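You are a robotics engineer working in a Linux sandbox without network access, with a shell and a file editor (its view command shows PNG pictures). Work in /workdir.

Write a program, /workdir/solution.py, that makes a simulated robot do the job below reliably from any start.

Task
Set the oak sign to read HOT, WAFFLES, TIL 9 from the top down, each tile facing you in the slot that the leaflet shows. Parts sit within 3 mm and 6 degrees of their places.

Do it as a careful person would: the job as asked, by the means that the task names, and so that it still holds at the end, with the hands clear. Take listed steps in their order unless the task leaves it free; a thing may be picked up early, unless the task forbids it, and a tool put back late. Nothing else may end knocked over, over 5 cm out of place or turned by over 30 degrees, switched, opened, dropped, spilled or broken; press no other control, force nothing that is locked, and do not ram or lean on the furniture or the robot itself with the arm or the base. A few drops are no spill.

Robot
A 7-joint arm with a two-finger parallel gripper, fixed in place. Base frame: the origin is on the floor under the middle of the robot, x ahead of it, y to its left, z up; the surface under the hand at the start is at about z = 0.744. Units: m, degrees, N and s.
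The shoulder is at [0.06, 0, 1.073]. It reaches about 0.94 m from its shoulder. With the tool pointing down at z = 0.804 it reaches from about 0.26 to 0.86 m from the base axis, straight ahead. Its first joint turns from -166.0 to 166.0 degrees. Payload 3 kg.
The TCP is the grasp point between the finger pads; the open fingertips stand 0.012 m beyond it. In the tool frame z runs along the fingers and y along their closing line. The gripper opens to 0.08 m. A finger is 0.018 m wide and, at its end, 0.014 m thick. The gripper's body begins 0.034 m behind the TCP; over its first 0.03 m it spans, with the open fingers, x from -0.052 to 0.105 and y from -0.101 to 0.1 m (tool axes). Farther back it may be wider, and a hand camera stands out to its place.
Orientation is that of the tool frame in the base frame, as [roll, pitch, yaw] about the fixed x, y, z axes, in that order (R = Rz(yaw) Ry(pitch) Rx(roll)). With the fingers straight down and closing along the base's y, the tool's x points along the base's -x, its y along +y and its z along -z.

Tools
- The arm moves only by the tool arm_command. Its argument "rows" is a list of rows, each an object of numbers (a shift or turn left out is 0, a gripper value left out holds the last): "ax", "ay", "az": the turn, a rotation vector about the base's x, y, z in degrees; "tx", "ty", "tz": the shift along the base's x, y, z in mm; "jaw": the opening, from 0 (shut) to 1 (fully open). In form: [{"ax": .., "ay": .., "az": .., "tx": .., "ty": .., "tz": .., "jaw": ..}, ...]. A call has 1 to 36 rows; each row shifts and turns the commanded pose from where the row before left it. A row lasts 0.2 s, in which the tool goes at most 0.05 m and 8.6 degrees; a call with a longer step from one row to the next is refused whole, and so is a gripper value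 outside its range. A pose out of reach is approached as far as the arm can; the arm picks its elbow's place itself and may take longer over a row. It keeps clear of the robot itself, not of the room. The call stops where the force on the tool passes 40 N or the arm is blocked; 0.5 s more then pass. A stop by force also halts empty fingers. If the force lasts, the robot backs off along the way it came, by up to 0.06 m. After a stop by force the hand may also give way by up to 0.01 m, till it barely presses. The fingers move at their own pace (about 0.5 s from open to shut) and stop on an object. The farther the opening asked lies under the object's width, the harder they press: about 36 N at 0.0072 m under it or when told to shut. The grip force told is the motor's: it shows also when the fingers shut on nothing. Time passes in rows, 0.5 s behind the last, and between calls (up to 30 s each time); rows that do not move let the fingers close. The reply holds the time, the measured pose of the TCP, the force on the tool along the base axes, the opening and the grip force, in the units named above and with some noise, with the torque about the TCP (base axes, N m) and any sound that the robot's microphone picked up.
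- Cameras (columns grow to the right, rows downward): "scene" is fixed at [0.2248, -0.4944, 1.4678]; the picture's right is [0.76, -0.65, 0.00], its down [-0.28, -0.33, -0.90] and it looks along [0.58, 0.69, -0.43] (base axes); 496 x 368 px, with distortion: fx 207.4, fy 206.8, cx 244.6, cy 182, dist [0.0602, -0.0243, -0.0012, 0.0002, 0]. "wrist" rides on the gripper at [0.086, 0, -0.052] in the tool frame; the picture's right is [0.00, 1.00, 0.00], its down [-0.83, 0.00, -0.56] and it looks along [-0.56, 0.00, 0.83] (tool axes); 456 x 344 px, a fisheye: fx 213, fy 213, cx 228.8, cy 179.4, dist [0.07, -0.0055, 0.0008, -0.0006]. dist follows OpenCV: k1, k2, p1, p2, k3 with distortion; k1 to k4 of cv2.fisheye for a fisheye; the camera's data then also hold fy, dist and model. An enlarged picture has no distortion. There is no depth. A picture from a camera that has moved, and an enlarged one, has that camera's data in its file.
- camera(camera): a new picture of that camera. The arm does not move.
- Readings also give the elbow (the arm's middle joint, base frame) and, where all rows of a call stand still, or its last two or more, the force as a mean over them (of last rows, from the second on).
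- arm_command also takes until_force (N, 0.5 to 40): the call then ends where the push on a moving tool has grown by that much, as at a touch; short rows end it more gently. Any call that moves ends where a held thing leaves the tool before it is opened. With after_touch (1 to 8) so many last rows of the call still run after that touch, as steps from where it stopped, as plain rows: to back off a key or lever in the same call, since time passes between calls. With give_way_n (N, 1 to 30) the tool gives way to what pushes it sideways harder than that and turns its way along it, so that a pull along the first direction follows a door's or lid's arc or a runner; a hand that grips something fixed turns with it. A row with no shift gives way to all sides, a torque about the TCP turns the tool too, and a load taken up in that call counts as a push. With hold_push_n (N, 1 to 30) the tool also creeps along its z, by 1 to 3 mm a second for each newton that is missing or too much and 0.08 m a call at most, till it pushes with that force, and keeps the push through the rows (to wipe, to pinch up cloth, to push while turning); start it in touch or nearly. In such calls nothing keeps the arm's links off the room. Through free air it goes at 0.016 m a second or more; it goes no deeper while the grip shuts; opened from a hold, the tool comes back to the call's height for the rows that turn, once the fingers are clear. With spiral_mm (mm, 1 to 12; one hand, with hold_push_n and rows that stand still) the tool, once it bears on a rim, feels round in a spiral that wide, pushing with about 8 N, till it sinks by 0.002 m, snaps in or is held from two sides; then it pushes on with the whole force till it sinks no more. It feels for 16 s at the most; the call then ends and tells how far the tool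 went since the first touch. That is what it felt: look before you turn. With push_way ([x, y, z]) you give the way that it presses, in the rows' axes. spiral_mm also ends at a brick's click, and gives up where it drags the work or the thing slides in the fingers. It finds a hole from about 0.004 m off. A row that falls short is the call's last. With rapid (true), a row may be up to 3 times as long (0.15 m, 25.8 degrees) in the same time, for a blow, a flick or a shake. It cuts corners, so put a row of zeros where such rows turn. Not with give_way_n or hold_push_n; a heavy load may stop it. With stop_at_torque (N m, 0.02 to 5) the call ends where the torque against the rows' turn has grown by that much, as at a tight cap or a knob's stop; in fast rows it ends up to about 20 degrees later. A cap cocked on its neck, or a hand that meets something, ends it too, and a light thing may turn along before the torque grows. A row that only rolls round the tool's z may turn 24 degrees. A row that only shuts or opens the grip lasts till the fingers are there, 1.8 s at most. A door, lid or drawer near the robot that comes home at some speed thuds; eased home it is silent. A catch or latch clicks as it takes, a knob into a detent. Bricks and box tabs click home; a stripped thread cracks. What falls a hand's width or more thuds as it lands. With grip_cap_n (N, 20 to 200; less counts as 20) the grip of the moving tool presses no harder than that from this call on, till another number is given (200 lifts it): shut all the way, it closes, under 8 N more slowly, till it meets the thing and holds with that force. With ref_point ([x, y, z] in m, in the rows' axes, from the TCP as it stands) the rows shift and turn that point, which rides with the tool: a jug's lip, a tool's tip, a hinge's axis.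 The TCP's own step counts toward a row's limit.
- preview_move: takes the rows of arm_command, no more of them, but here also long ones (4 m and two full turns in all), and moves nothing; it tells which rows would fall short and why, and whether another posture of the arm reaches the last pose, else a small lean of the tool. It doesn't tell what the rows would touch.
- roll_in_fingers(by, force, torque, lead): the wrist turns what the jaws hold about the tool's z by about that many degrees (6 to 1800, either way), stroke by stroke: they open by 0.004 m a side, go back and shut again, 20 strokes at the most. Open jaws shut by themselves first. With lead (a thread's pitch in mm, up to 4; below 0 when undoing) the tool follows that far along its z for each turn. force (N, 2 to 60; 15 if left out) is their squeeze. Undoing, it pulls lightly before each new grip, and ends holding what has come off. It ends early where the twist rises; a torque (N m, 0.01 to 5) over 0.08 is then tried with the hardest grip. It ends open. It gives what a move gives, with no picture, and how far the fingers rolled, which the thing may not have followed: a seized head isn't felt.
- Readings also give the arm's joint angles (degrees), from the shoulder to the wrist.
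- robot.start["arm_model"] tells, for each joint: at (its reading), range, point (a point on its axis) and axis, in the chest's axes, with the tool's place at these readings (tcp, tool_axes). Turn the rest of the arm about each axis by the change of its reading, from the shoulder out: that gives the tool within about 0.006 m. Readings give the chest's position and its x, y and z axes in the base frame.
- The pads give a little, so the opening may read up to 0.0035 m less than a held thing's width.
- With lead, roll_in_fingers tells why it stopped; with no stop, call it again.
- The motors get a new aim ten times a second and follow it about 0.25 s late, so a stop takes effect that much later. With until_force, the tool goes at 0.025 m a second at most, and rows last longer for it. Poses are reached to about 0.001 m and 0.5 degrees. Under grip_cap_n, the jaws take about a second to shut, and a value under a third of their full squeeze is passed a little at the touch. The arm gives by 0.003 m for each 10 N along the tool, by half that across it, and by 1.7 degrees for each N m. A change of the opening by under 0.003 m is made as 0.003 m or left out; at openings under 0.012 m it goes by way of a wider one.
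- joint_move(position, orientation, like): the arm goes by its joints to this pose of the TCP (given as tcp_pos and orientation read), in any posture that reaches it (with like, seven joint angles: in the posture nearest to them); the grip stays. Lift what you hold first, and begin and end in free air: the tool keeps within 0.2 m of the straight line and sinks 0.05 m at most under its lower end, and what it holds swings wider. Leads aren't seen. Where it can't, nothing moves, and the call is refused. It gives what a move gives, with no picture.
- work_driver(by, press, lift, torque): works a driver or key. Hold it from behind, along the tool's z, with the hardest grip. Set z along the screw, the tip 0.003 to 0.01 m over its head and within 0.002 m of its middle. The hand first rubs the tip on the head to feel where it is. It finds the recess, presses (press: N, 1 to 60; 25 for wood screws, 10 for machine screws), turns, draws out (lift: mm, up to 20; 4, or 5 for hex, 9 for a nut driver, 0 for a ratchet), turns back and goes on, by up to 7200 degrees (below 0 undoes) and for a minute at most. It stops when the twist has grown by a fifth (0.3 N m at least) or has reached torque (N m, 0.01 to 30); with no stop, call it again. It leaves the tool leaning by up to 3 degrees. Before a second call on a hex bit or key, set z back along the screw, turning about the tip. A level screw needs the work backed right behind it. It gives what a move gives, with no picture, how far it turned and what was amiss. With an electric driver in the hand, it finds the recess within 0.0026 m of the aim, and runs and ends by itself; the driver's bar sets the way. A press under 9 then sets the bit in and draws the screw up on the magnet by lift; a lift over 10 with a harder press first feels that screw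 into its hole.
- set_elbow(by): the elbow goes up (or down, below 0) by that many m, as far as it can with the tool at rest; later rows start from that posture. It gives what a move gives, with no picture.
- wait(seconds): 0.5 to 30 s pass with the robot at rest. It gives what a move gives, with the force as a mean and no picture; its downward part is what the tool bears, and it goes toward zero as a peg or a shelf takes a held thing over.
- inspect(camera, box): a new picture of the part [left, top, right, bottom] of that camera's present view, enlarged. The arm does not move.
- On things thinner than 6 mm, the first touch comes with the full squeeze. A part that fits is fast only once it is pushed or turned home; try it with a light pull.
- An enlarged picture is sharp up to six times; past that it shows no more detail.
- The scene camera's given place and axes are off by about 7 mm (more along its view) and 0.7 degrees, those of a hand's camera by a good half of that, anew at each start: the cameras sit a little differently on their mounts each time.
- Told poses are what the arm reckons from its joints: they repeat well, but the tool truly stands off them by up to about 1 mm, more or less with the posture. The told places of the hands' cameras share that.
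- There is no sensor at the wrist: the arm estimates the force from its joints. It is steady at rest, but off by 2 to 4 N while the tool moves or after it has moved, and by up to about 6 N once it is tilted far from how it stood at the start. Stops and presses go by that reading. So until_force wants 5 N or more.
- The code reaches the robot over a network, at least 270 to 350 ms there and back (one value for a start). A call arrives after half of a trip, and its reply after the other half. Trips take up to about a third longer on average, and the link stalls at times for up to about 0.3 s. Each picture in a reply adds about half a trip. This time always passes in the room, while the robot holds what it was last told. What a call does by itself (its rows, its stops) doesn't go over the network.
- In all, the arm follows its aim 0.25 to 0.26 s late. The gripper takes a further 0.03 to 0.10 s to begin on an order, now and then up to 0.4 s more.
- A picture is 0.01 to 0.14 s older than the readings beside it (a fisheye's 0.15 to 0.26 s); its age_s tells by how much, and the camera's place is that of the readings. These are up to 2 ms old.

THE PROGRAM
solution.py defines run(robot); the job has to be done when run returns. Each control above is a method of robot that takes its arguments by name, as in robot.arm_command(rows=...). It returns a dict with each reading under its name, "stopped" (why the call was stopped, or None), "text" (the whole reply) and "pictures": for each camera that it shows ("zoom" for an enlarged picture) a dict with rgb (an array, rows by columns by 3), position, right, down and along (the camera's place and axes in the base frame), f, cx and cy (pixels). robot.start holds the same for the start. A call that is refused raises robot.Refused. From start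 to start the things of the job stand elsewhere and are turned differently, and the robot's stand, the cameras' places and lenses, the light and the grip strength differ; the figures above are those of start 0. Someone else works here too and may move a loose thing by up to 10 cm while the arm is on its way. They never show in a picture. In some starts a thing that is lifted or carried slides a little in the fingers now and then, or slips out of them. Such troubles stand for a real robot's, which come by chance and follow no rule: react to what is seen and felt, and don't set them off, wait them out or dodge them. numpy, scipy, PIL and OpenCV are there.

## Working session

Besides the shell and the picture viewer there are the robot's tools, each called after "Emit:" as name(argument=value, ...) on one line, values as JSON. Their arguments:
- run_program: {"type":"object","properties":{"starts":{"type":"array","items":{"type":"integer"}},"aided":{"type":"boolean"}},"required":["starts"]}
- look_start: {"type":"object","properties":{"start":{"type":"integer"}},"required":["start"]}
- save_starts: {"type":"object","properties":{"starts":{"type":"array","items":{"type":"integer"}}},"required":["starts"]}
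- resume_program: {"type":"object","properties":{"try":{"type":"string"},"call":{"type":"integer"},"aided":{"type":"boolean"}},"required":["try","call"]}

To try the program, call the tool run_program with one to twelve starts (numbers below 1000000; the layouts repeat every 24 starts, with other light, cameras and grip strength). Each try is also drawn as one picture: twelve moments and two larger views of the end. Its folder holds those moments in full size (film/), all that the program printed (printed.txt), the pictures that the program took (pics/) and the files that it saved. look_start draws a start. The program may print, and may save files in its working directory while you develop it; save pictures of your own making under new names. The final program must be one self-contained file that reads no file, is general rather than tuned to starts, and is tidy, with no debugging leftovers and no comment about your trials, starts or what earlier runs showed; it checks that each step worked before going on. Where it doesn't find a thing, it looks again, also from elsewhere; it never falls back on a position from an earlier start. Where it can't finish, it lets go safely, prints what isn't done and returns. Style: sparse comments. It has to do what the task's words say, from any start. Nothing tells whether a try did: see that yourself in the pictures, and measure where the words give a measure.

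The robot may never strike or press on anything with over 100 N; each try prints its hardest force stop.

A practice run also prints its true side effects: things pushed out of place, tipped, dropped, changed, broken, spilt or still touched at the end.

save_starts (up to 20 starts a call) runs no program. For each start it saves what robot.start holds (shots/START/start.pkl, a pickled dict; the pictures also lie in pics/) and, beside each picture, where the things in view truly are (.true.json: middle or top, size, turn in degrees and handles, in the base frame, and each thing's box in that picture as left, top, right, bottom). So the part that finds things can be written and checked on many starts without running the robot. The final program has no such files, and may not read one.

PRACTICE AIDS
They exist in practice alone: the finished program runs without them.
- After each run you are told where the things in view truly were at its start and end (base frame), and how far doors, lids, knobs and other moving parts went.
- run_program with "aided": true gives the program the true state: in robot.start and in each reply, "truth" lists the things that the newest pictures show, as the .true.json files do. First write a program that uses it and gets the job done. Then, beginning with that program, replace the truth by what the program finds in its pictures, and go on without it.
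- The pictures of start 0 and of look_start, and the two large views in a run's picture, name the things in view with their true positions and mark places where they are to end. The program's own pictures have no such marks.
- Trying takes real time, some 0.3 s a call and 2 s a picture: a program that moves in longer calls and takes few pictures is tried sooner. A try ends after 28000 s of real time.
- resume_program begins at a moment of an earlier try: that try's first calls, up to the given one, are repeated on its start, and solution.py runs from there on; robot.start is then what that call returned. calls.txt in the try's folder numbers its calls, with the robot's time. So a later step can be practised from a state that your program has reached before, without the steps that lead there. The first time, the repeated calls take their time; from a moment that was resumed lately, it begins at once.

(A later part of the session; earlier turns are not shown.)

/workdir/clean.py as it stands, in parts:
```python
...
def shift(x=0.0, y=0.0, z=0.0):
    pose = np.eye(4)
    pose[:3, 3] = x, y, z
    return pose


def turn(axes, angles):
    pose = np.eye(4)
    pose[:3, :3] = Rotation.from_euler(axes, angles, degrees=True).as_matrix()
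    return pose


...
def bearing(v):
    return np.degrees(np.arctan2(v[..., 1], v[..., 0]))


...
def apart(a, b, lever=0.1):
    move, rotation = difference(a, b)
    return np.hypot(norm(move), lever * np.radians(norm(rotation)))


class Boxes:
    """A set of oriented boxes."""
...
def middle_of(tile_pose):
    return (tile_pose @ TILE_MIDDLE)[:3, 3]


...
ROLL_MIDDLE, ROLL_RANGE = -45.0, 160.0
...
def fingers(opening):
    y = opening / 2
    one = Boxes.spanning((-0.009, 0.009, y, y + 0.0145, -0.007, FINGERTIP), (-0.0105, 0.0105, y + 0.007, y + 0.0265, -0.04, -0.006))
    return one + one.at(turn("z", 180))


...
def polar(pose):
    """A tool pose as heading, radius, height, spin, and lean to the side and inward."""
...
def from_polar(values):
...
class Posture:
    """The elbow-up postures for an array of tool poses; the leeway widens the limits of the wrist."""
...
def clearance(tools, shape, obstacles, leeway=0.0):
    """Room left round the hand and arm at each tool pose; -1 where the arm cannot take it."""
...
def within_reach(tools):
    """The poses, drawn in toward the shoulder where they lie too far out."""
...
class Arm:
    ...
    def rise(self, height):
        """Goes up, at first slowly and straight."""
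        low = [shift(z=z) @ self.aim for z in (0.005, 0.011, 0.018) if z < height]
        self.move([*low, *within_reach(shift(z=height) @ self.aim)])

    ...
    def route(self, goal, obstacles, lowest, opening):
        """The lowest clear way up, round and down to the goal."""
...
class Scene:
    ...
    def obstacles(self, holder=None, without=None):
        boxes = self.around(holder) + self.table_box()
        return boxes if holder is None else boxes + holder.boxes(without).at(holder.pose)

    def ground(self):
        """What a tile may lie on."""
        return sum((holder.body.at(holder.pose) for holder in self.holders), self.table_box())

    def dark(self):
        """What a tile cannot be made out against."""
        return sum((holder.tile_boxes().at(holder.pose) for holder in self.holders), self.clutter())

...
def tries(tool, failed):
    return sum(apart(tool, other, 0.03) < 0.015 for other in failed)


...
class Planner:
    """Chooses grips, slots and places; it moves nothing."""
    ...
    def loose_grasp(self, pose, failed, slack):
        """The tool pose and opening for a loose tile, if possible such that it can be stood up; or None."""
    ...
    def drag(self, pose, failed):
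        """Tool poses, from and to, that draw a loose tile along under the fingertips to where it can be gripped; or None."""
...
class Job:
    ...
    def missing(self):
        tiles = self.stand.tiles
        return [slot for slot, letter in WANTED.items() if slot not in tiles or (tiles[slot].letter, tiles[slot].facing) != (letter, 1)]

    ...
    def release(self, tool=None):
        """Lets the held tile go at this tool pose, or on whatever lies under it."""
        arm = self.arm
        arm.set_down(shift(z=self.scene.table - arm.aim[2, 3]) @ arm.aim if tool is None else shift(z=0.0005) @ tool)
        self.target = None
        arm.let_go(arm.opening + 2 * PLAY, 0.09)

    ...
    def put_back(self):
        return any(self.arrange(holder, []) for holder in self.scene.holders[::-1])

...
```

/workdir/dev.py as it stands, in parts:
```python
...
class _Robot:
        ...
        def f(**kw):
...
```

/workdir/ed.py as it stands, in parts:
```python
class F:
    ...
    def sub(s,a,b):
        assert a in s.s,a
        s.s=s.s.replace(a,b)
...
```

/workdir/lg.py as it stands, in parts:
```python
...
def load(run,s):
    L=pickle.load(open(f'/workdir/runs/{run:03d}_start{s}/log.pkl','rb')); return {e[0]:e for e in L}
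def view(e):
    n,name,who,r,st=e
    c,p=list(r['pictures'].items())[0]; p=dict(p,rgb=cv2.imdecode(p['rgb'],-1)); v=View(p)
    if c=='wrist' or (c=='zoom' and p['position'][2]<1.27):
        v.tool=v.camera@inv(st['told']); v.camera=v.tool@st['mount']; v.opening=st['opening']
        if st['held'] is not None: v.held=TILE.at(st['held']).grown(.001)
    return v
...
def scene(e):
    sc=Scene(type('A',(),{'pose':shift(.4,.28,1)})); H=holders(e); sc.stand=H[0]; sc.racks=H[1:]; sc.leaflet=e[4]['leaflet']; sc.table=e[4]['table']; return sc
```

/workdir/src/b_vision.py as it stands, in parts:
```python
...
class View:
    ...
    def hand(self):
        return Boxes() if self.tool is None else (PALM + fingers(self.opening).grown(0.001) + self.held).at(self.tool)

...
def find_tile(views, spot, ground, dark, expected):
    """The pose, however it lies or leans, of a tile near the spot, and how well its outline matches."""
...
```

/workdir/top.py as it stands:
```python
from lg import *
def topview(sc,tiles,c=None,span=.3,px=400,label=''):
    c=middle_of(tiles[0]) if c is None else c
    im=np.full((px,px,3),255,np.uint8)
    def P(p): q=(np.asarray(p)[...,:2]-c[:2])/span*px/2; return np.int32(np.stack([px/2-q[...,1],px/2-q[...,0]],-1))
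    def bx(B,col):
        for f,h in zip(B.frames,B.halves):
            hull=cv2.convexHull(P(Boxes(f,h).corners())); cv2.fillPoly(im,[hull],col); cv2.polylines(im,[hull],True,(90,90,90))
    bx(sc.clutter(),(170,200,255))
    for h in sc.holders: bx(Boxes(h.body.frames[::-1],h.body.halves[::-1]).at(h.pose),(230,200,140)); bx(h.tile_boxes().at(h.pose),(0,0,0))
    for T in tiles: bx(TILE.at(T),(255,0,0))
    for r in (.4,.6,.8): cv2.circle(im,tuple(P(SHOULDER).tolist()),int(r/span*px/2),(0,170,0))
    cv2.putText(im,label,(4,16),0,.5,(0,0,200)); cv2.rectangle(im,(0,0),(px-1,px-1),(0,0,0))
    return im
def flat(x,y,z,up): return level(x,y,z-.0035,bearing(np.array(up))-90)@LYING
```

```bash
cd /workdir && cat dev.py build.py lg.py ed.py; tail -60 runs/026_start7/out.txt
```

```text
# ======== dev harness
import pickle, time, traceback, sys
np.set_printoptions(precision=1, suppress=True, linewidth=220)
_out = None; _log = []; _n = [0]
def P(*a): print(f'[{_n[0]}]', *a, file=_out, flush=True)
def _p(T): return 'None' if T is None else f'({T[0,3]*1000:.1f},{T[1,3]*1000:.1f},{T[2,3]*1000:.1f},{bearing(T[:3,0]):.1f})'
class _Robot:
    def __init__(s, r): s.r = r; s.start = r.start; s.Refused = r.Refused
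    def __getattr__(s, name):
        def f(**kw):
            _n[0] += 1
            fr = sys._getframe(1); who = []
            while fr and len(who) < 4:
                if fr.f_code.co_name not in ('g', 'follow'): who.append(fr.f_code.co_name)
                fr = fr.f_back
            try: r = getattr(s.r, name)(**kw)
            except Exception as e: P('REFUSED', name, e); raise
            a = _J[0].arm if _J else None
            if 'tcp_pos' in r and name not in ('camera', 'inspect'):
                T = shift(*r['tcp_pos']) @ turn('xyz', r['orientation']); m, w = difference(a.aim, T)
                P('   mv' if name == 'arm_command' else '   ' + name, '<'.join(who[:3]), len(kw.get('rows', [])), f"t={r['time_s']}", 'err', m * 1000, w, 'F', r['ft_force'], 'w', r['width'], 'J', np.round(r['joint angles']).astype(int), 'STOP ' + r['stopped'] if r['stopped'] else '')
                extra = [l for l in r['text'].split('\n') if 'sound' in l.lower() or 'short' in l.lower() or 'hear' in l.lower() or 'leant' in l]
                if extra: P('NOTE', extra)
            sc = _J[0].scene
            state = dict(mount=a.mount, told=a.told_mount, held=a.held, opening=a.opening, leaflet=sc.leaflet, table=sc.table, holders=[(h.name, h.pose, {k: (t.letter, t.facing) for k, t in h.tiles.items()}) for h in sc.holders])
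            r2 = dict(r); r2['pictures'] = {c: dict(p, rgb=cv2.imencode('.png', np.asarray(p['rgb']))[1]) for c, p in (r.get('pictures') or {}).items()}
            _log.append((_n[0], name, who, r2, state))
            return r
        return f
_J = []
def _wrap(owner, name, show):
    f = getattr(owner, name) if owner else globals()[name]
    def g(*a, **k):
        t = time.process_time()
        try: r = f(*a, **k)
        except Trouble as e: P('TROUBLE in', name, e); raise
        P(name, show(r, *a), f'{time.process_time()-t:.1f}s'); return r
    setattr(owner, name, g) if owner else globals().__setitem__(name, g)
_fh = fit_holder
def fit_holder(h, g, v, *a, **k):
    p, f = _fh(h, g, v, *a, **k)
    if sys._getframe(1).f_code.co_name in ('check',): P('  fit', h.name, f'{f.share:.2f} n={f.count} d={apart(p,g)*1000:.1f}', _p(p))
    return p, f
_tl = lambda h: ' '.join(f'{k}{t.letter}{"+-"[t.facing<0]}{max(t.likeness.values(),default=0):.2f}' for k, t in h.tiles.items())
_wrap(Scene, 'best_fit', lambda r, s, h, *a: f'{h.name} {_p(r[0])} {r[1]:.2f}')
_wrap(None, 'fit_leaflet', lambda r, *a: f'{_p(r[0])} {r[1]:.2f}')
_wrap(None, 'fit_mount', lambda r, *a: f'{r[0][:3,3]*1000} {_p(r[1])} {r[2].share:.2f}')
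_wrap(Scene, 'read_tiles', lambda r, s, h, *a: _tl(h))
_wrap(Scene, 'find_again', lambda r, s, h, *a: f'AGAIN {h.name} {_p(h.pose)} home {_p(h.home)}')
_gs = lambda g: f'side {np.sign(g[0,0]):.0f} tilt {np.degrees(np.arcsin(g[0,2])):.0f} tip {apply(g,[0,0,FINGERTIP])[[0,2]]*1000-[0,59]}'
_wrap(Job, 'pick', lambda r, s, h, k, g, t: f'{WANTED[t]} {h.name} {k} {_gs(g)}')
_wrap(Job, 'insert', lambda r, s, h, k, f: f'{h.name} {k} {f} -> {r} {"UNSEATED" if r and s.tile else ""}')
_wrap(Job, 'slide', lambda r, s, h, g, o, goal: f'SLIDE {h.name} grip {g[:3,3]*1000} goal {_p(goal)} got {_p(h.pose)}')
_wrap(Job, 'put_down', lambda r, s, *a: f'LAID {_tp(s.arm.left_at)} polar {polar(s.arm.aim)}')
_d = lambda g, r: f'{(inv(g)@r[0])[:3,3]*1000} {difference(np.eye(4), inv(g)@r[0])[1]} {r[1].share:.2f} n={r[1].count}'
_wrap(None, 'fit_slip', lambda r, g, *a: 'None' if r is None else f'{(inv(g)@r)[:3,3]*1000} {difference(np.eye(4), inv(g)@r)[1]}')
_ft = fit_tile
def fit_tile(g, *a, **k):
    r = _ft(g, *a, **k); w = sys._getframe(1).f_code.co_name
    if w.startswith(('check', 'stands')): P('  ' + w, _d(g, r))
    return r
_tp = lambda T: f'{(T@shift(z=.0295))[:3,3]*1000} normal {T[:3,1]*10} up {T[:3,2]*10}'
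_wrap(None, 'dark_spots', lambda r, *a: f'LOOSE {np.array(r)*1000}'.replace('\n', ''))
_wrap(None, 'find_tile', lambda r, *a: f'LOOSE {_tp(r[0])} {r[1]:.2f}')
_wrap(Planner, 'loose_grasp', lambda r, s, p, *a: 'LOOSE None' if r is None else f'LOOSE at {(inv(p)@r[0])[:3,3]*1000} closing {(inv(p)@r[0])[:3,1]*10} polar {polar(r[0])} open {r[1]*1000:.0f}')
_wrap(Planner, 'drag', lambda r, *a: 'LOOSE DRAG None' if r is None else f'LOOSE DRAG {polar(r[0])} {_p(r[0])} {_p(r[1])}')
_wrap(Job, 'make_room', lambda r, *a: f'LOOSE ROOM {r}')
exec(EXTRA)
_ji = Job.__init__
def _init(s, r): _ji(s, r); _J[:] = [s]
Job.__init__ = _init
_run = run
def run(robot):
    global _out
    _out = open('out.txt', 'w'); t = time.time(); _log.clear(); _n[0] = 0
    try: _run(_Robot(robot))
    except Exception: P('CRASH', traceback.format_exc()); print('CRASH', traceback.format_exc()[-600:])
    P('END real', round(time.time() - t), 'cpu', round(time.process_time()))
    pickle.dump(_log, open('log.pkl', 'wb'))
import sys,glob
s=''.join(open(f).read().rstrip('\n')+'\n\n\n' for f in sorted(glob.glob('/workdir/src/*.py'))).rstrip('\n')+'\n'
open('/workdir/clean.py','w').write(s)
if 'final' not in sys.argv: s+='\nEXTRA='+repr(open('/workdir/extra.py').read())+open('/workdir/dev.py').read()
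compile(s,'solution.py','exec'); open('/workdir/solution.py','w').write(s); print(len(s.split('\n')),'lines')
from clean import *
import clean,pickle,glob,time
from PIL import Image
np.set_printoptions(precision=2,suppress=True,linewidth=200)
def load(run,s):
    L=pickle.load(open(f'/workdir/runs/{run:03d}_start{s}/log.pkl','rb')); return {e[0]:e for e in L}
def view(e):
    n,name,who,r,st=e
    c,p=list(r['pictures'].items())[0]; p=dict(p,rgb=cv2.imdecode(p['rgb'],-1)); v=View(p)
    if c=='wrist' or (c=='zoom' and p['position'][2]<1.27):
        v.tool=v.camera@inv(st['told']); v.camera=v.tool@st['mount']; v.opening=st['opening']
        if st['held'] is not None: v.held=TILE.at(st['held']).grown(.001)
    return v
def holders(e):
    out=[]
    for name,pose,tiles in e[4]['holders']:
        h=new_stand() if name=='stand' else new_rack(); h.pose=h.home=pose; h.tiles={k:Tile(*t) for k,t in tiles.items()}; out.append(h)
    return out
def draw(v,pts=None,k=2,gain=1,col=None):
    im=cv2.resize(np.uint8(255*(np.asarray(v.picture['rgb'])/255)**(1/gain)),None,fx=k,fy=k,interpolation=cv2.INTER_CUBIC)
    if pts is not None:
        for i,p in enumerate(v.project(pts)): cv2.circle(im,tuple(np.rint((p+.5)*k-.5).astype(int).tolist()),1,(0,255,0) if col is None or col[i] else (255,0,0),-1)
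    return im
def mont(ims,n,out):
    h=max(i.shape[0] for i in ims); w=max(i.shape[1] for i in ims); M=np.zeros((h*((len(ims)+n-1)//n),w*n,3),np.uint8)
    for k,i in enumerate(ims): M[k//n*h:k//n*h+i.shape[0],k%n*w:k%n*w+i.shape[1]]=i
    Image.fromarray(M).save('/workdir/pics/'+out)
def overlay(e,hi,k=1.6):
    v=view(e); h=holders(e)[hi]; pose,f=fit_holder(h,h.pose,[v],height_doubt=.0002); E=holder_edges(h,pose,v,Boxes())
    px,nm,ok=find_edges(v,inv(v.camera)@pose,E,2); ok&=abs(dot(px-v.project(apply(pose,E[:,:3])),nm))<1.2
    return draw(v,apply(pose,E[:,:3]),k,1.3,ok)
def scene(e):
    sc=Scene(type('A',(),{'pose':shift(.4,.28,1)})); H=holders(e); sc.stand=H[0]; sc.racks=H[1:]; sc.leaflet=e[4]['leaflet']; sc.table=e[4]['table']; return sc
class F:
    def __init__(s,n): import glob; s.n=glob.glob(f'/workdir/src/{n}*')[0] if '.' not in n else n
    def __enter__(s): s.s=open(s.n).read(); return s
    def __exit__(s,t,*a):
        if t is None: open(s.n,'w').write(s.s)
    def sub(s,a,b):
        assert a in s.s,a
        s.s=s.s.replace(a,b)
    def span(s,a,b,new):
        i=s.s.index(a); j=s.s.index(b,i+1) if b else len(s.s); s.s=s.s[:i]+new+s.s[j:]
[248]    mv move<travel<go 1 t=562.3 err [0.5 0.4 0.5] [0.  0.2 0.2] F [0.6, -0.8, 1.5] w 0.08 J [  4  71 -24  40  24  72  83] 
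[250]    mv move<travel<go 25 t=568.5 err [-0.7  0.5 -0. ] [-0.1  0.1  0.1] F [1.1, -1.1, 0.4] w 0.08 J [ -1  66  -9  46   9  68 -48] 
[251] find_tile LOOSE [914.7 -84.7 750.2] normal [ 0.  0. 10.] up [ 6.7 -7.4  0. ] 0.87 1.7s
[251] loose_grasp LOOSE at [ 7.  13.  29.5] closing [-3.1 -0.   9.5] polar [  -5.3    0.9    0.8 -330.4   19.3  -33.9] open 78 0.1s
[252]    mv move<travel<go 17 t=575.2 err [-0.1  0.3  0.5] [-0.1  0.  -0.2] F [-0.5, -1.7, 1.0] w 0.08 J [  -7   68    4   43   -4   70 -134] 
[254]    mv move<travel<go 36 t=583.8 err [0.1 0.6 0.8] [0.  0.1 0.1] F [-0.6, -1.4, -0.7] w 0.08 J [  4  71 -25  41  25  72  83] 
[255]    mv move<travel<go 1 t=584.8 err [0.  0.4 0.5] [0.  0.1 0.1] F [0.9, -1.5, 0.5] w 0.08 J [  4  71 -25  41  25  72  83] 
[257]    mv move<travel<go 25 t=591.0 err [0.  0.3 0.3] [-0.2  0.1  0.1] F [0.3, -0.6, -0.1] w 0.08 J [ -3  66  -7  46   6  68 -47] 
[258] find_tile LOOSE [914.7 -84.8 750.2] normal [  0.   0. -10.] up [ 6.7 -7.4  0. ] 0.88 1.8s
[258] loose_grasp LOOSE at [ -7.  -13.   29.5] closing [ 3.1 -0.   9.5] polar [  -5.3    0.9    0.8 -330.3   19.3  -33.9] open 78 0.1s
[259]    mv move<travel<go 17 t=597.8 err [-0.   1.1  0.2] [ 0.1 -0.  -0. ] F [-0.9, -1.6, 0.0] w 0.08 J [  -8   68    6   43   -6   69 -133] 
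[261]    mv move<travel<go 36 t=606.2 err [-0.3  0.6  0.6] [-0.2  0.   0.2] F [-0.2, -0.7, -0.2] w 0.08 J [  4  70 -22  42  22  71  84] 
[262]    mv move<travel<go 1 t=607.2 err [-0.4  0.8  0.5] [-0.2  0.   0.3] F [0.5, -0.7, -0.8] w 0.08 J [  4  70 -22  43  22  71  84] 
[264]    mv move<travel<go 25 t=613.4 err [-0.8  0.9 -0. ] [-0.  -0.   0.1] F [-0.3, -0.6, -0.8] w 0.08 J [ -2  66  -8  47   8  68 -48] 
[265] find_tile LOOSE [914.8 -84.5 750.2] normal [  0.  -0. -10.] up [ 6.7 -7.4  0. ] 0.88 1.6s
[265] loose_grasp LOOSE at [ -7.  -13.   29.5] closing [3.1 0.  9.5] polar [  -5.3    0.9    0.8 -330.5   19.2  -33.9] open 78 0.1s
[266]    mv move<travel<go 17 t=620.1 err [-0.3  0.8 -0.2] [ 0.   0.1 -0. ] F [0.1, -2.3, 0.2] w 0.08 J [  -8   68    5   42   -5   70 -134] 
[268]    mv move<travel<go 36 t=628.6 err [0.  0.7 1.3] [-0.1  0.  -0. ] F [-0.9, -1.4, 2.7] w 0.08 J [  3  69 -20  42  20  71  84] 
[269]    mv move<travel<go 1 t=629.5 err [-0.2  0.9  0.8] [-0.1  0.  -0. ] F [1.3, -0.7, 0.2] w 0.08 J [  3  69 -20  42  20  71  84] 
[271]    mv move<travel<go 25 t=635.8 err [-0.5  0.7  0.6] [-0.2  0.1  0.1] F [0.3, -1.6, 0.5] w 0.08 J [ -3  66  -6  46   6  68 -47] 
[272] find_tile LOOSE [914.9 -84.5 750.2] normal [ 0. -0. 10.] up [ 6.7 -7.4 -0. ] 0.87 1.7s
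[272] loose_grasp LOOSE at [ 7.  13.  29.5] closing [-3.1  0.   9.5] polar [  -5.3    0.9    0.8 -330.4   19.3  -33.9] open 78 0.1s
[273]    mv move<travel<go 17 t=642.5 err [0.  1.1 0.7] [ 0.1 -0.1 -0.1] F [-1.0, -1.6, -0.1] w 0.08 J [  -9   68    7   43   -7   69 -133] 
[275]    mv move<travel<go 36 t=651.1 err [0.5 1.1 0.5] [-0.1 -0.1  0.1] F [0.1, -1.2, -0.1] w 0.08 J [  4  70 -23  42  23  71  84] 
[276]    mv move<travel<go 1 t=652.1 err [0.3 0.9 0.2] [-0.1 -0.1  0.1] F [1.6, -1.0, 1.4] w 0.08 J [  4  70 -23  42  23  71  84] 
[278]    mv move<travel<go 25 t=658.3 err [-0.6  1.1 -0.1] [-0.2 -0.1 -0. ] F [-0.9, -1.0, 1.6] w 0.08 J [ -3  66  -5  47   5  67 -46] 
[279] find_tile LOOSE [914.8 -84.7 750.2] normal [ 0.  0. 10.] up [ 6.7 -7.4  0. ] 0.87 1.8s
[279] loose_grasp LOOSE at [ 7.  13.  29.5] closing [-3.1 -0.   9.5] polar [  -5.3    0.9    0.8 -330.3   19.3  -33.9] open 78 0.1s
[280]    mv move<travel<go 17 t=665.1 err [0.5 0.4 0.5] [ 0.   0.3 -0. ] F [-0.1, -0.4, -1.9] w 0.08 J [  -9   69    8   41   -8   71 -133] 
[282]    mv move<travel<go 36 t=673.6 err [0.3 0.1 0.6] [-0.   0.   0.2] F [-1.1, -2.3, 2.5] w 0.08 J [  3  70 -21  42  21  71  84] 
[283]    mv move<travel<go 1 t=674.6 err [-0.   0.1 -0. ] [0.  0.1 0.2] F [1.2, -1.1, 2.0] w 0.08 J [  3  70 -21  42  21  71  84] 
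[285]    mv move<travel<go 25 t=680.8 err [-0.9 -0.1  0.3] [-0.2 -0.  -0. ] F [-0.6, -3.6, 0.7] w 0.08 J [ -4  66  -4  47   3  68 -46] 
[286] find_tile LOOSE [914.8 -84.6 750.2] normal [-0.  0. 10.] up [ 6.7 -7.4  0. ] 0.87 1.6s
[286] loose_grasp LOOSE at [ 7.  13.  29.5] closing [-3.1  0.   9.5] polar [  -5.3    0.9    0.8 -330.3   19.3  -33.9] open 78 0.1s
[287]    mv move<travel<go 17 t=687.4 err [0.1 0.5 0.5] [-0.2 -0.2 -0.2] F [0.6, -1.5, 0.8] w 0.08 J [ -10   68    9   43   -9   69 -132] 
[289]    mv move<travel<go 36 t=696.0 err [0.4 0.5 0.7] [-0.2 -0.1 -0. ] F [1.5, -2.3, 0.6] w 0.08 J [  3  70 -21  42  21  71  84] 
[290]    mv move<travel<go 1 t=697.0 err [0.4 0.5 0.7] [-0.2 -0.1 -0. ] F [1.7, -2.2, 0.7] w 0.08 J [  3  70 -21  42  21  71  84] 
[292]    mv move<travel<go 25 t=703.3 err [-0.2  0.3 -0.3] [-0.1  0.1 -0. ] F [1.1, -1.1, 0.2] w 0.08 J [ -4  66  -3  46   3  68 -46] 
[293] find_tile LOOSE [914.9 -84.7 750.2] normal [ -0.  -0. -10.] up [ 6.7 -7.4  0. ] 0.84 1.7s
[293] loose_grasp LOOSE at [ -7.  -13.   29.5] closing [3.1 0.  9.5] polar [  -5.3    0.9    0.8 -330.4   19.3  -33.9] open 78 0.1s
[294]    mv move<travel<go 17 t=710.0 err [0.8 0.7 0.2] [ 0.  0. -0.] F [0.4, -1.3, 1.6] w 0.08 J [ -10   69    9   42   -9   70 -132] 
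[296]    mv move<travel<go 36 t=718.5 err [0.6 1.2 0.1] [-0.1  0.   0.1] F [-0.1, -2.0, 0.7] w 0.08 J [  1  69 -17  42  17  70  85] 
[297]    mv move<travel<go 1 t=719.5 err [ 0.6  0.8 -0. ] [-0.1  0.   0.1] F [-0.1, -1.7, 1.4] w 0.08 J [  1  69 -17  42  17  71  85] 
[299]    mv move<travel<go 25 t=725.7 err [-0.2  0.1  0.1] [-0. -0. -0.] F [1.0, -1.3, 0.3] w 0.08 J [ -4  66  -4  46   4  68 -46] 
[300] find_tile LOOSE [914.5 -84.5 750.2] normal [  0.   0. -10.] up [ 6.7 -7.4 -0. ] 0.88 1.6s
[300] loose_grasp LOOSE at [ -7.  -13.   29.5] closing [ 3.1 -0.   9.5] polar [  -5.3    0.9    0.8 -330.3   19.3  -33.9] open 78 0.1s
[301]    mv move<travel<go 17 t=732.3 err [0.8 1.3 0.4] [-0.1  0.1 -0.1] F [-0.6, -1.3, 0.7] w 0.08 J [  -9   69    9   41   -9   70 -132] 
[303]    mv move<travel<go 36 t=740.7 err [0.9 0.8 0.5] [-0.3  0.  -0. ] F [0.7, -0.2, 1.9] w 0.08 J [  1  70 -17  41  17  71  85] 
[304]    mv move<travel<go 1 t=741.7 err [0.9 1.  0.4] [-0.3  0.   0.1] F [0.0, 0.2, 0.9] w 0.08 J [  2  70 -17  41  17  71  85] 
[306]    mv move<travel<go 25 t=748.0 err [-0.3  0.5  0.8] [-0.2 -0.1  0.1] F [-1.3, -2.7, 0.7] w 0.08 J [ -4  66  -3  46   3  68 -46] 
[307] find_tile LOOSE [914.7 -84.7 750.2] normal [ -0.   0. -10.] up [ 6.7 -7.4 -0. ] 0.86 1.7s
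[307] loose_grasp LOOSE at [ -7.  -13.   29.5] closing [3.1 0.  9.5] polar [  -5.3    0.9    0.8 -330.3   19.3  -33.9] open 78 0.1s
[308]    mv move<travel<go 17 t=754.6 err [0.6 1.4 0.9] [-0.2 -0.1  0.1] F [-1.0, -1.8, 1.0] w 0.08 J [ -10   68    9   43   -9   69 -132] 
[310]    mv move<travel<go 36 t=763.2 err [1.  1.1 1. ] [-0.1 -0.1  0.1] F [1.7, -2.2, 0.7] w 0.08 J [  1  69 -17  42  16  70  85] 
[311]    mv move<travel<go 1 t=764.2 err [0.9 1.2 0.9] [-0.1 -0.1  0.2] F [1.7, -2.5, 1.1] w 0.08 J [  1  69 -17  42  16  70  85] 
[313]    mv move<travel<go 25 t=770.4 err [ 0.3  1.1 -0.2] [ 0.   0.1 -0. ] F [0.2, -1.2, 0.4] w 0.08 J [ -4  67  -3  45   2  68 -46] 
[314] find_tile LOOSE [915.  -84.7 750.2] normal [ -0.  -0. -10.] up [ 6.7 -7.4 -0. ] 0.89 1.7s
[314] loose_grasp LOOSE at [ -7.  -13.   29.5] closing [3.1 0.  9.5] polar [  -5.3    0.9    0.8 -330.4   19.3  -33.9] open 78 0.1s
[315]    mv move<rise<leave 5 t=774.9 err [0.2 0.9 0.5] [-0.1  0.  -0. ] F [0.2, -2.0, 0.7] w 0.08 J [ -5  60  -2  42   2  78 -46] 
[315] END real 558 cpu 76
```

```bash
cd /workdir && tail -22 src/a_geom.py; head -48 src/d_scene.py; grep -E "SLIDE|AGAIN|TROUBLE|LOOSE|LAID|STOP" runs/026_start7/out.txt | head -30 | cut -c1-220
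```

```text
def clearance(tools, shape, obstacles, leeway=0.0):
    """Room left round the hand and arm at each tool pose; -1 where the arm cannot take it."""
    tools = np.reshape(tools, (-1, 4, 4))
    posture = Posture(tools, leeway)
    room = np.full(len(tools), -1.0)
    ok = posture.possible
    if ok.any():
        arm = (obstacles.distance(posture.balls[ok]).min(-1) - posture.radii).min(-1)
        room[ok] = np.minimum(arm, shape.gap(tools[ok], obstacles))
    return room


def within_reach(tools):
    """The poses, drawn in toward the shoulder where they lie too far out."""
    tools = np.array(tools).reshape(-1, 4, 4)
    for _ in range(3):
        excess = np.maximum(Posture(tools).stretch - STRETCH + 0.0005, 0)
        tools[:, :2, 3] -= 1.05 * excess[:, None] * unit(tools[:, :2, 3] - SHOULDER[:2])
    return tools


# ---------------------------------------------------------------- finding things

OVERVIEW = 1.13  # a height of the tool that clears everything on the table
ROUGH_TABLE = 0.744
PICK_OPENING = 0.022


class Scene:
    """Where things are, and the looking that it takes to know."""

    def __init__(self, arm):
        self.arm, self.stand, self.racks, self.leaflet = arm, new_stand(), [], None
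        self.table, self.last_view = ROUGH_TABLE, None
        self.strays = []  # poses of loose tiles that are left for later
        self.on_table = [arm.pose[:3, 3]]  # more points that the table is known to reach under

    @property
    def holders(self):
        return [holder for holder in [self.stand, *self.racks] if holder.pose is not None]

    def table_box(self):
        return Boxes.spanning((-2, 2, -2, 2, 0, self.table))

    def clutter(self):
        leaflet = Boxes() if self.leaflet is None else LEAFLET.at(self.leaflet).grown(0.008)
        return sum(map(TILE.at, self.strays), leaflet)

    def around(self, *holders):
        """Everything on the table but these holders, with a margin."""
        return sum((other.boxes().at(other.pose).grown(0.004) for other in self.holders if other not in holders),
                   self.clutter())

    def obstacles(self, holder=None, without=None):
        boxes = self.around(holder) + self.table_box()
        return boxes if holder is None else boxes + holder.boxes(without).at(holder.pose)

    def ground(self):
        """What a tile may lie on."""
        return sum((holder.body.at(holder.pose) for holder in self.holders), self.table_box())

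    def dark(self):
        """What a tile cannot be made out against."""
        return sum((holder.tile_boxes().at(holder.pose) for holder in self.holders), self.clutter())

    def inside_table(self, points):
        """How far points lie inside the part of the table that the things on it span."""
        feet = sum((holder.body.at(holder.home) for holder in self.holders), LEAFLET.at(self.leaflet))
        sides = ConvexHull(np.r_[feet.corners(), self.on_table][:, :2]).equations
[33] find_again AGAIN rack (992.5,-20.8,746.1,-10.4) home (978.9,51.8,746.4,8.1) 0.8s
[33] slide SLIDE rack grip [-62.  -70.   55.4] goal (992.7,-23.3,746.7,-12.9) got (992.5,-20.8,746.1,-10.4) 1.0s
[44] find_again AGAIN stand (642.8,8.7,746.4,-93.6) home (750.8,9.1,746.7,-93.4) 0.8s
[44] slide SLIDE stand grip [  0.  50. 100.] goal (645.8,9.1,746.7,-93.4) got (642.8,8.7,746.4,-93.6) 0.9s
[55] find_again AGAIN rack (842.7,-169.7,746.5,-11.9) home (978.9,51.8,746.4,8.1) 0.5s
[55] slide SLIDE rack grip [-60.7 -70.   56. ] goal (842.5,-170.8,746.1,-12.9) got (842.7,-169.7,746.5,-11.9) 0.7s
[65] find_again AGAIN rack (797.6,-214.2,746.3,-12.7) home (978.9,51.8,746.4,8.1) 0.6s
[65] slide SLIDE rack grip [-56. -70.  57.] goal (797.7,-214.7,746.5,-12.9) got (797.6,-214.2,746.3,-12.7) 0.7s
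[72]    mv move<travel<go 20 t=176.2 err [ 51.9 -84.8  -6.1] [  0.1  -0.  -35.2] F [1.4, -2.7, -0.3] w 0.0 J [ -3  30   0  96   0  53 -54] STOP stopped in row 13: the held thing left the tool; the commanded pose is now t
[72] TROUBLE in insert a tile slipped out of the fingers
[78] dark_spots LOOSE [[ 731.1  -98.4  759.7] [ 875.1   49.6  759.7] [ 823.1 -122.4  759.7] [ 707.1 -190.4  759.7]] 0.1s
[87] find_tile LOOSE [ 718.8 -120.4  768.2] normal [-9.4  0.6  3.2] up [1.2 9.8 1.7] 0.44 1.8s
[93] find_tile LOOSE [892.4  63.3 750.2] normal [ 0.  0. 10.] up [-5.7 -8.2  0. ] 0.90 1.8s
[93] loose_grasp LOOSE at [ 0.  12.8 46. ] closing [-10.  -0.   0.] polar [   3.5    0.8    0.8 -128.3   21.2  -16.7] open 50 0.1s
[100]    mv set_down<release<put_down 15 t=251.4 err [0.6 0.  2. ] [ 0.1  0.2 -0. ] F [-0.7, -0.6, -1.7] w 0.037 J [ -1  35  -2 121 -29  83 -14] STOP stopped in row 15: the force on the tool changed by as much as was ask
[101]    mv set_down<release<put_down 2 t=252.8 err [0.4 0.3 2. ] [-0.2 -0.  -0. ] F [-0.5, -2.1, -2.2] w 0.037 J [ -1  35  -2 122 -29  83 -14] STOP stopped in row 2: the force on the tool changed by as much as was asked
[103] put_down LAID [ 410.4 -124.7  778.8] normal [ 8.7  5.  -0. ] up [-0.  0. 10.] polar [ -18.2    0.4    0.9 -132.   -47.    42. ] 0.5s
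[110] find_tile LOOSE [ 409.2 -125.1  776.2] normal [8.6 5.1 0. ] up [-0. -0. 10.] 0.75 1.7s
[110] loose_grasp LOOSE at [ 0.  0. 51.] closing [ -0. -10.   0.] polar [-19.7   0.4   0.8 -39.7   0.   -0. ] open 22 0.4s
[209]    mv move<travel<go 36 t=446.5 err [ 226.4 -109.7   79.3] [  12.2    7.2 -120.4] F [1.5, -1.7, -0.4] w 0.0 J [ -10   49   -2   58    2   65 -157] STOP stopped in row 8: the held thing left the tool; the commanded 
[209] TROUBLE in insert a tile slipped out of the fingers
[215] dark_spots LOOSE [[ 908.4  -89.   759.7] [ 708.4 -173.   759.7] [ 732.4  -97.   759.7] [ 656.4 -173.   759.7] [ 732.4  -45.   759.7]] 0.2s
[223] find_tile LOOSE [914.8 -84.7 750.2] normal [ -0.  -0. -10.] up [ 6.7 -7.4  0. ] 0.87 1.8s
[223] loose_grasp LOOSE at [ -7.  -13.   29.5] closing [3.1 0.  9.5] polar [  -5.3    0.9    0.8 -330.4   19.3  -33.9] open 78 0.1s
[230] find_tile LOOSE [914.7 -84.6 750.2] normal [ 0. -0. 10.] up [ 6.7 -7.4 -0. ] 0.87 1.7s
[230] loose_grasp LOOSE at [ 7.  13.  29.5] closing [-3.1 -0.   9.5] polar [  -5.3    0.9    0.8 -330.4   19.3  -33.9] open 78 0.1s
[237] find_tile LOOSE [914.8 -84.6 750.2] normal [ 0.  0. 10.] up [ 6.7 -7.4 -0. ] 0.85 1.8s
[237] loose_grasp LOOSE at [ 7.  13.  29.5] closing [-3.1 -0.   9.5] polar [  -5.3    0.9    0.8 -330.4   19.3  -33.9] open 78 0.1s
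[244] find_tile LOOSE [914.8 -84.6 750.2] normal [-0.  0. 10.] up [ 6.7 -7.4  0. ] 0.86 1.7s
[244] loose_grasp LOOSE at [ 7.  13.  29.5] closing [-3.1 -0.   9.5] polar [  -5.3    0.9    0.8 -330.3   19.3  -33.9] open 78 0.1s
```

```bash
cd /workdir && python build.py && cat t16.py | head -30; cat > t26.py <<'E'
from lg import *
L=load(26,7); e=L[223]; sc=scene(e)
vs=[view(L[k]) for k in sorted(L) if 215<k<=223 and L[k][3].get('pictures') and L[k][1]=='inspect']
pose,m=find_tile(vs,np.array([.9084,-.089,.7597]),sc.ground(),sc.dark(),shift(.9,0,.9)); print(m,middle_of(pose))
pickle.dump(pose,open('/tmp/p7.pkl','wb'))
for h in sc.holders: print(h.name,h.pose[:3,3],bearing(h.pose[:3,0]),list(h.tiles))
print(sc.leaflet[:3,3],bearing(sc.leaflet[:3,0]))
pl=Planner(sc); tool,op=pl.loose_grasp(pose,[],0)
print(polar(tool),Posture(tool[None]).roll,Posture(tool[None]).stretch)
for z in (0,.02,.03,.04,.06,.1):
    g=within_reach(shift(z=z)@tool); print(z,polar(g[0]),Posture(g).roll,Posture(g).possible,Posture(g,4).possible,clearance(g,hand(op),sc.obstacles(),4))
r=L[222][3] if 'tcp_pos' in L[222][3] else L[221][3]
aim=shift(*r['tcp_pos'])@turn('xyz',r['orientation'])
a,b=polar(aim),polar(within_reach(shift(z=.06)@tool)[0])
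path=within_reach(from_polar(np.linspace(a,b,21))); print(clearance(path,hand(op),sc.obstacles(),4),Posture(path).roll)
print(pl.drag(pose,[]))
E
python t26.py
```

```text
2112 lines
from lg import *
for i,(s,n,sc,T) in enumerate(pickle.load(open('stuck.pkl','rb'))):
    pl=Planner(sc); t=time.time(); o=[i,s,n,'grasp',pl.loose_grasp(T,[],0) is not None,'drag',pl.drag(T,[]) is not None]
    sc.strays=[T]
    for op,h in product((FULL_OPENING,DRAG_OPENING),sc.holders[::-1]):
        r=pl.slide_away(h,T,op)
        if r:
            o+=[h.name,np.round(norm((r[2]-h.pose)[:2,3])*1e3),np.round(difference(h.pose,r[2])[1][2])]; h.pose=r[2]; sc.strays=[]; o+=['then',pl.loose_grasp(T,[],0) is not None,pl.drag(T,[]) is not None]; break
    print(*o,f'{time.time()-t:.0f}s')
0.8750804129711092 [ 0.92 -0.09  0.75]
stand [0.64 0.01 0.75] -93.63122511708967 [2, 3, 4, 8, 9]
rack [ 0.8  -0.21  0.75] -12.809860011688562 [0, 1, 3, 6, 7]
rack [0.42 0.12 0.75] 19.65581755042395 [1, 2, 3, 4, 6, 7]
[ 0.44 -0.31  0.75] 176.50653666069957
[  -5.31    0.86    0.76 -330.39   19.27  -33.91] [159.61] [0.71]
0 [  -5.31    0.86    0.76 -330.39   19.27  -33.91] [159.61] [ True] [ True] [-0.]
0.02 [  -5.31    0.86    0.78 -330.39   19.27  -33.91] [159.37] [ True] [ True] [0.01]
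0.03 [  -5.31    0.86    0.79 -330.39   19.27  -33.91] [159.44] [ True] [ True] [0.01]
0.04 [  -5.31    0.86    0.8  -330.39   19.27  -33.91] [159.62] [ True] [ True] [0.02]
0.06 [  -5.31    0.86    0.82 -330.39   19.27  -33.91] [160.22] [False] [ True] [0.03]
0.1 [  -5.31    0.86    0.86 -330.39   19.27  -33.91] [162.] [False] [ True] [0.03]
[0.03 0.03 0.03 0.03 0.02 0.02 0.02 0.02 0.02 0.02 0.02 0.02 0.01 0.02 0.03 0.03 0.03 0.03 0.03 0.03 0.03] [ -0.16   8.95  17.97  26.91  35.75  44.5   53.13  61.65  70.05  78.31  86.44  94.42 102.24 109.91 117.42 124.79 132.03 139.16 146.21 153.24 160.22]
(array([[ 0.57,  0.67,  0.47,  0.91],
       [ 0.52, -0.74,  0.42, -0.08],
       [ 0.63,  0.  , -0.78,  0.77],
       [ 0.  ,  0.  ,  0.  ,  1.  ]]), array([[ 0.57,  0.67,  0.47,  0.88],
       [ 0.52, -0.74,  0.42, -0.06],
       [ 0.63,  0.  , -0.78,  0.77],
       [ 0.  ,  0.  ,  0.  ,  1.  ]]))
```

```bash
cd /workdir && cat >> t26.py <<'E'
np.set_printoptions(precision=3)
shape=hand(.08)+fingers(op); ob=sc.obstacles(); lowest=sc.table+.175
for height, inmost in product(np.arange(lowest, lowest + 0.35, 0.045), (1.0, 0.6)):
    ends = np.array([a, b]); ends[:, 2] = np.maximum(ends[:, 2], height)
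    fine = np.linspace(*ends, 81)
    fine[:, 1] -= np.maximum(fine[:, 1] - inmost, 0) * np.sin(np.linspace(0, np.pi, 81))
    path = within_reach(from_polar(fine)); c=clearance(path,shape,ob,4); print(height,inmost,c.min(),c.argmin(),Posture(path).roll.max())
E
python t26.py | tail -16
```

```text
0.9217252910544367 1.0 -1.0 80 165.55156204160392
0.9217252910544367 0.6 -1.0 80 165.55156204160392
0.9667252910544367 1.0 -1.0 78 168.71976699541347
0.9667252910544367 0.6 -1.0 79 168.71976699541347
1.0117252910544368 1.0 -1.0 76 172.0271257448295
1.0117252910544368 0.6 -1.0 78 172.0271257448295
1.0567252910544367 1.0 -1.0 75 175.35657809392472
1.0567252910544367 0.6 -1.0 77 175.35657809392472
1.1017252910544368 1.0 -1.0 73 178.68789574712923
1.1017252910544368 0.6 -1.0 76 178.68789574712923
1.146725291054437 1.0 -1.0 72 177.98199272292834
1.146725291054437 0.6 -1.0 75 178.66973484172627
1.191725291054437 1.0 -1.0 71 178.46163903734544
1.191725291054437 0.6 -1.0 73 178.77989226379373
1.2367252910544368 1.0 -1.0 70 179.83484512451793
1.2367252910544368 0.6 -1.0 72 179.07063750687632
```

```bash
cd /workdir && cp -r src src_bak26 && cat > e1.py <<'E'
from ed import F
with F('c') as f:
    f.sub("""            path = within_reach(from_polar(fine))
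            if all(""","""            roll = Posture(within_reach(from_polar(fine))).roll
            fine[:, 3] += np.clip(roll - np.clip(roll, -ROLL_RANGE, ROLL_RANGE), -10, 10)
            path = within_reach(from_polar(fine))
            if all(""")
with F('e') as f:
    f.sub('''def tries(tool, failed):
    return sum(apart(tool, other, 0.03) < 0.015 for other in failed)
''','''def tries(tool, failed):
    """How often a tool pose has been tried in vain; infinite from the third time on."""
    count = sum(apart(tool, other, 0.03) < 0.015 for other in failed)
    return count if count < 3 else np.inf
''')
with F('f') as f:
    f.sub("len(self.attempts) > 15","len(self.attempts) > 14")
    f.sub("""        troubles = 0
        for _ in range(150):""","""        troubles = Counter()  # by the number of tiles still missing
        for _ in range(200):""")
    f.sub("""                troubles += 1
                if troubles > 15:
                    raise""","""                troubles[len(self.missing())] += 1
                if max(troubles.values()) > 20:
                    raise""")
    f.sub('''"""Sets down what is still held and takes the hand clear."""''','''"""Sets down what is still held, puts back what is still out of place and takes the hand clear."""''')
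    f.sub("""            self.release()
        arm.rise(max(""","""            self.release()
        with suppress(Trouble):
            for _ in range(2 * len(self.scene.racks)):
                if not self.put_back():
                    break
        arm.rise(max(""")
with F('a') as f:
    f.sub("from contextlib import","from collections import Counter\nfrom contextlib import")
E
python e1.py && python build.py && cat >> t26.py <<'E'
A=type('A',(),{})(); A.opening=.08; A.aim=aim; A.load=lambda: Boxes()
p=Arm.route(A,within_reach(shift(z=.06)@tool)[0],ob,lowest,op); print(len(p),Posture(np.array(p)).roll[-5:])
E
python t26.py | tail -1; cat dry4all.sh; cat dry4.py | head -60
```

```text
2121 lines
30 [150.917 156.383 159.952 160.    160.22 ]
OMP_NUM_THREADS=1 timeout 570 python dry4.py 0 1 25 2 3 4 5 101 30 79 31 8 9 33 > d1.txt 2>&1 &
OMP_NUM_THREADS=1 timeout 570 python dry4.py 57 10 11 12 13 38 39 16 41 18 19 20 21 46 23 > d2.txt 2>&1; wait; cat d1.txt d2.txt
import dry
from dry import *
from top import topview
_lay=dry.layout
AZ,DZ=float(os.environ.get('AZ',45)),float(os.environ.get('DZ',0.733))
def layout(s):
    S,R,L=_lay(s); az=bearing(S[:3,3]); M=shift(z=DZ-S[2,3])@turn('z',max(AZ-az,0) if AZ else 0)
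    return M@S,[M@r for r in R],M@L
dry.layout=layout
if __name__=='__main__':
  for s in list(map(int,sys.argv[1:])) or ALL:
    out=[]; J=make(s,out); t=time.time(); clean.print=lambda *a:out.append(a[0][:60]) if a[0][:60] not in out else None
    try: J.work()
    except Trouble as e: out.append(str(e))
    print(s,' '.join(out),'| missing',J.missing(),'off',[(int(norm((h.pose-h.home)[:2,3])*1000),int(difference(h.pose,h.home)[1][2])) for h in J.scene.holders],f'{J.arm.robot.t:.0f}s cpu {time.time()-t:.0f}',flush=True)
    Image.fromarray(topview(J.scene,[],c=J.stand.pose[:3,3],span=.5,px=400,label=str(s))).save(f'pics/d4_{s}.png')
```

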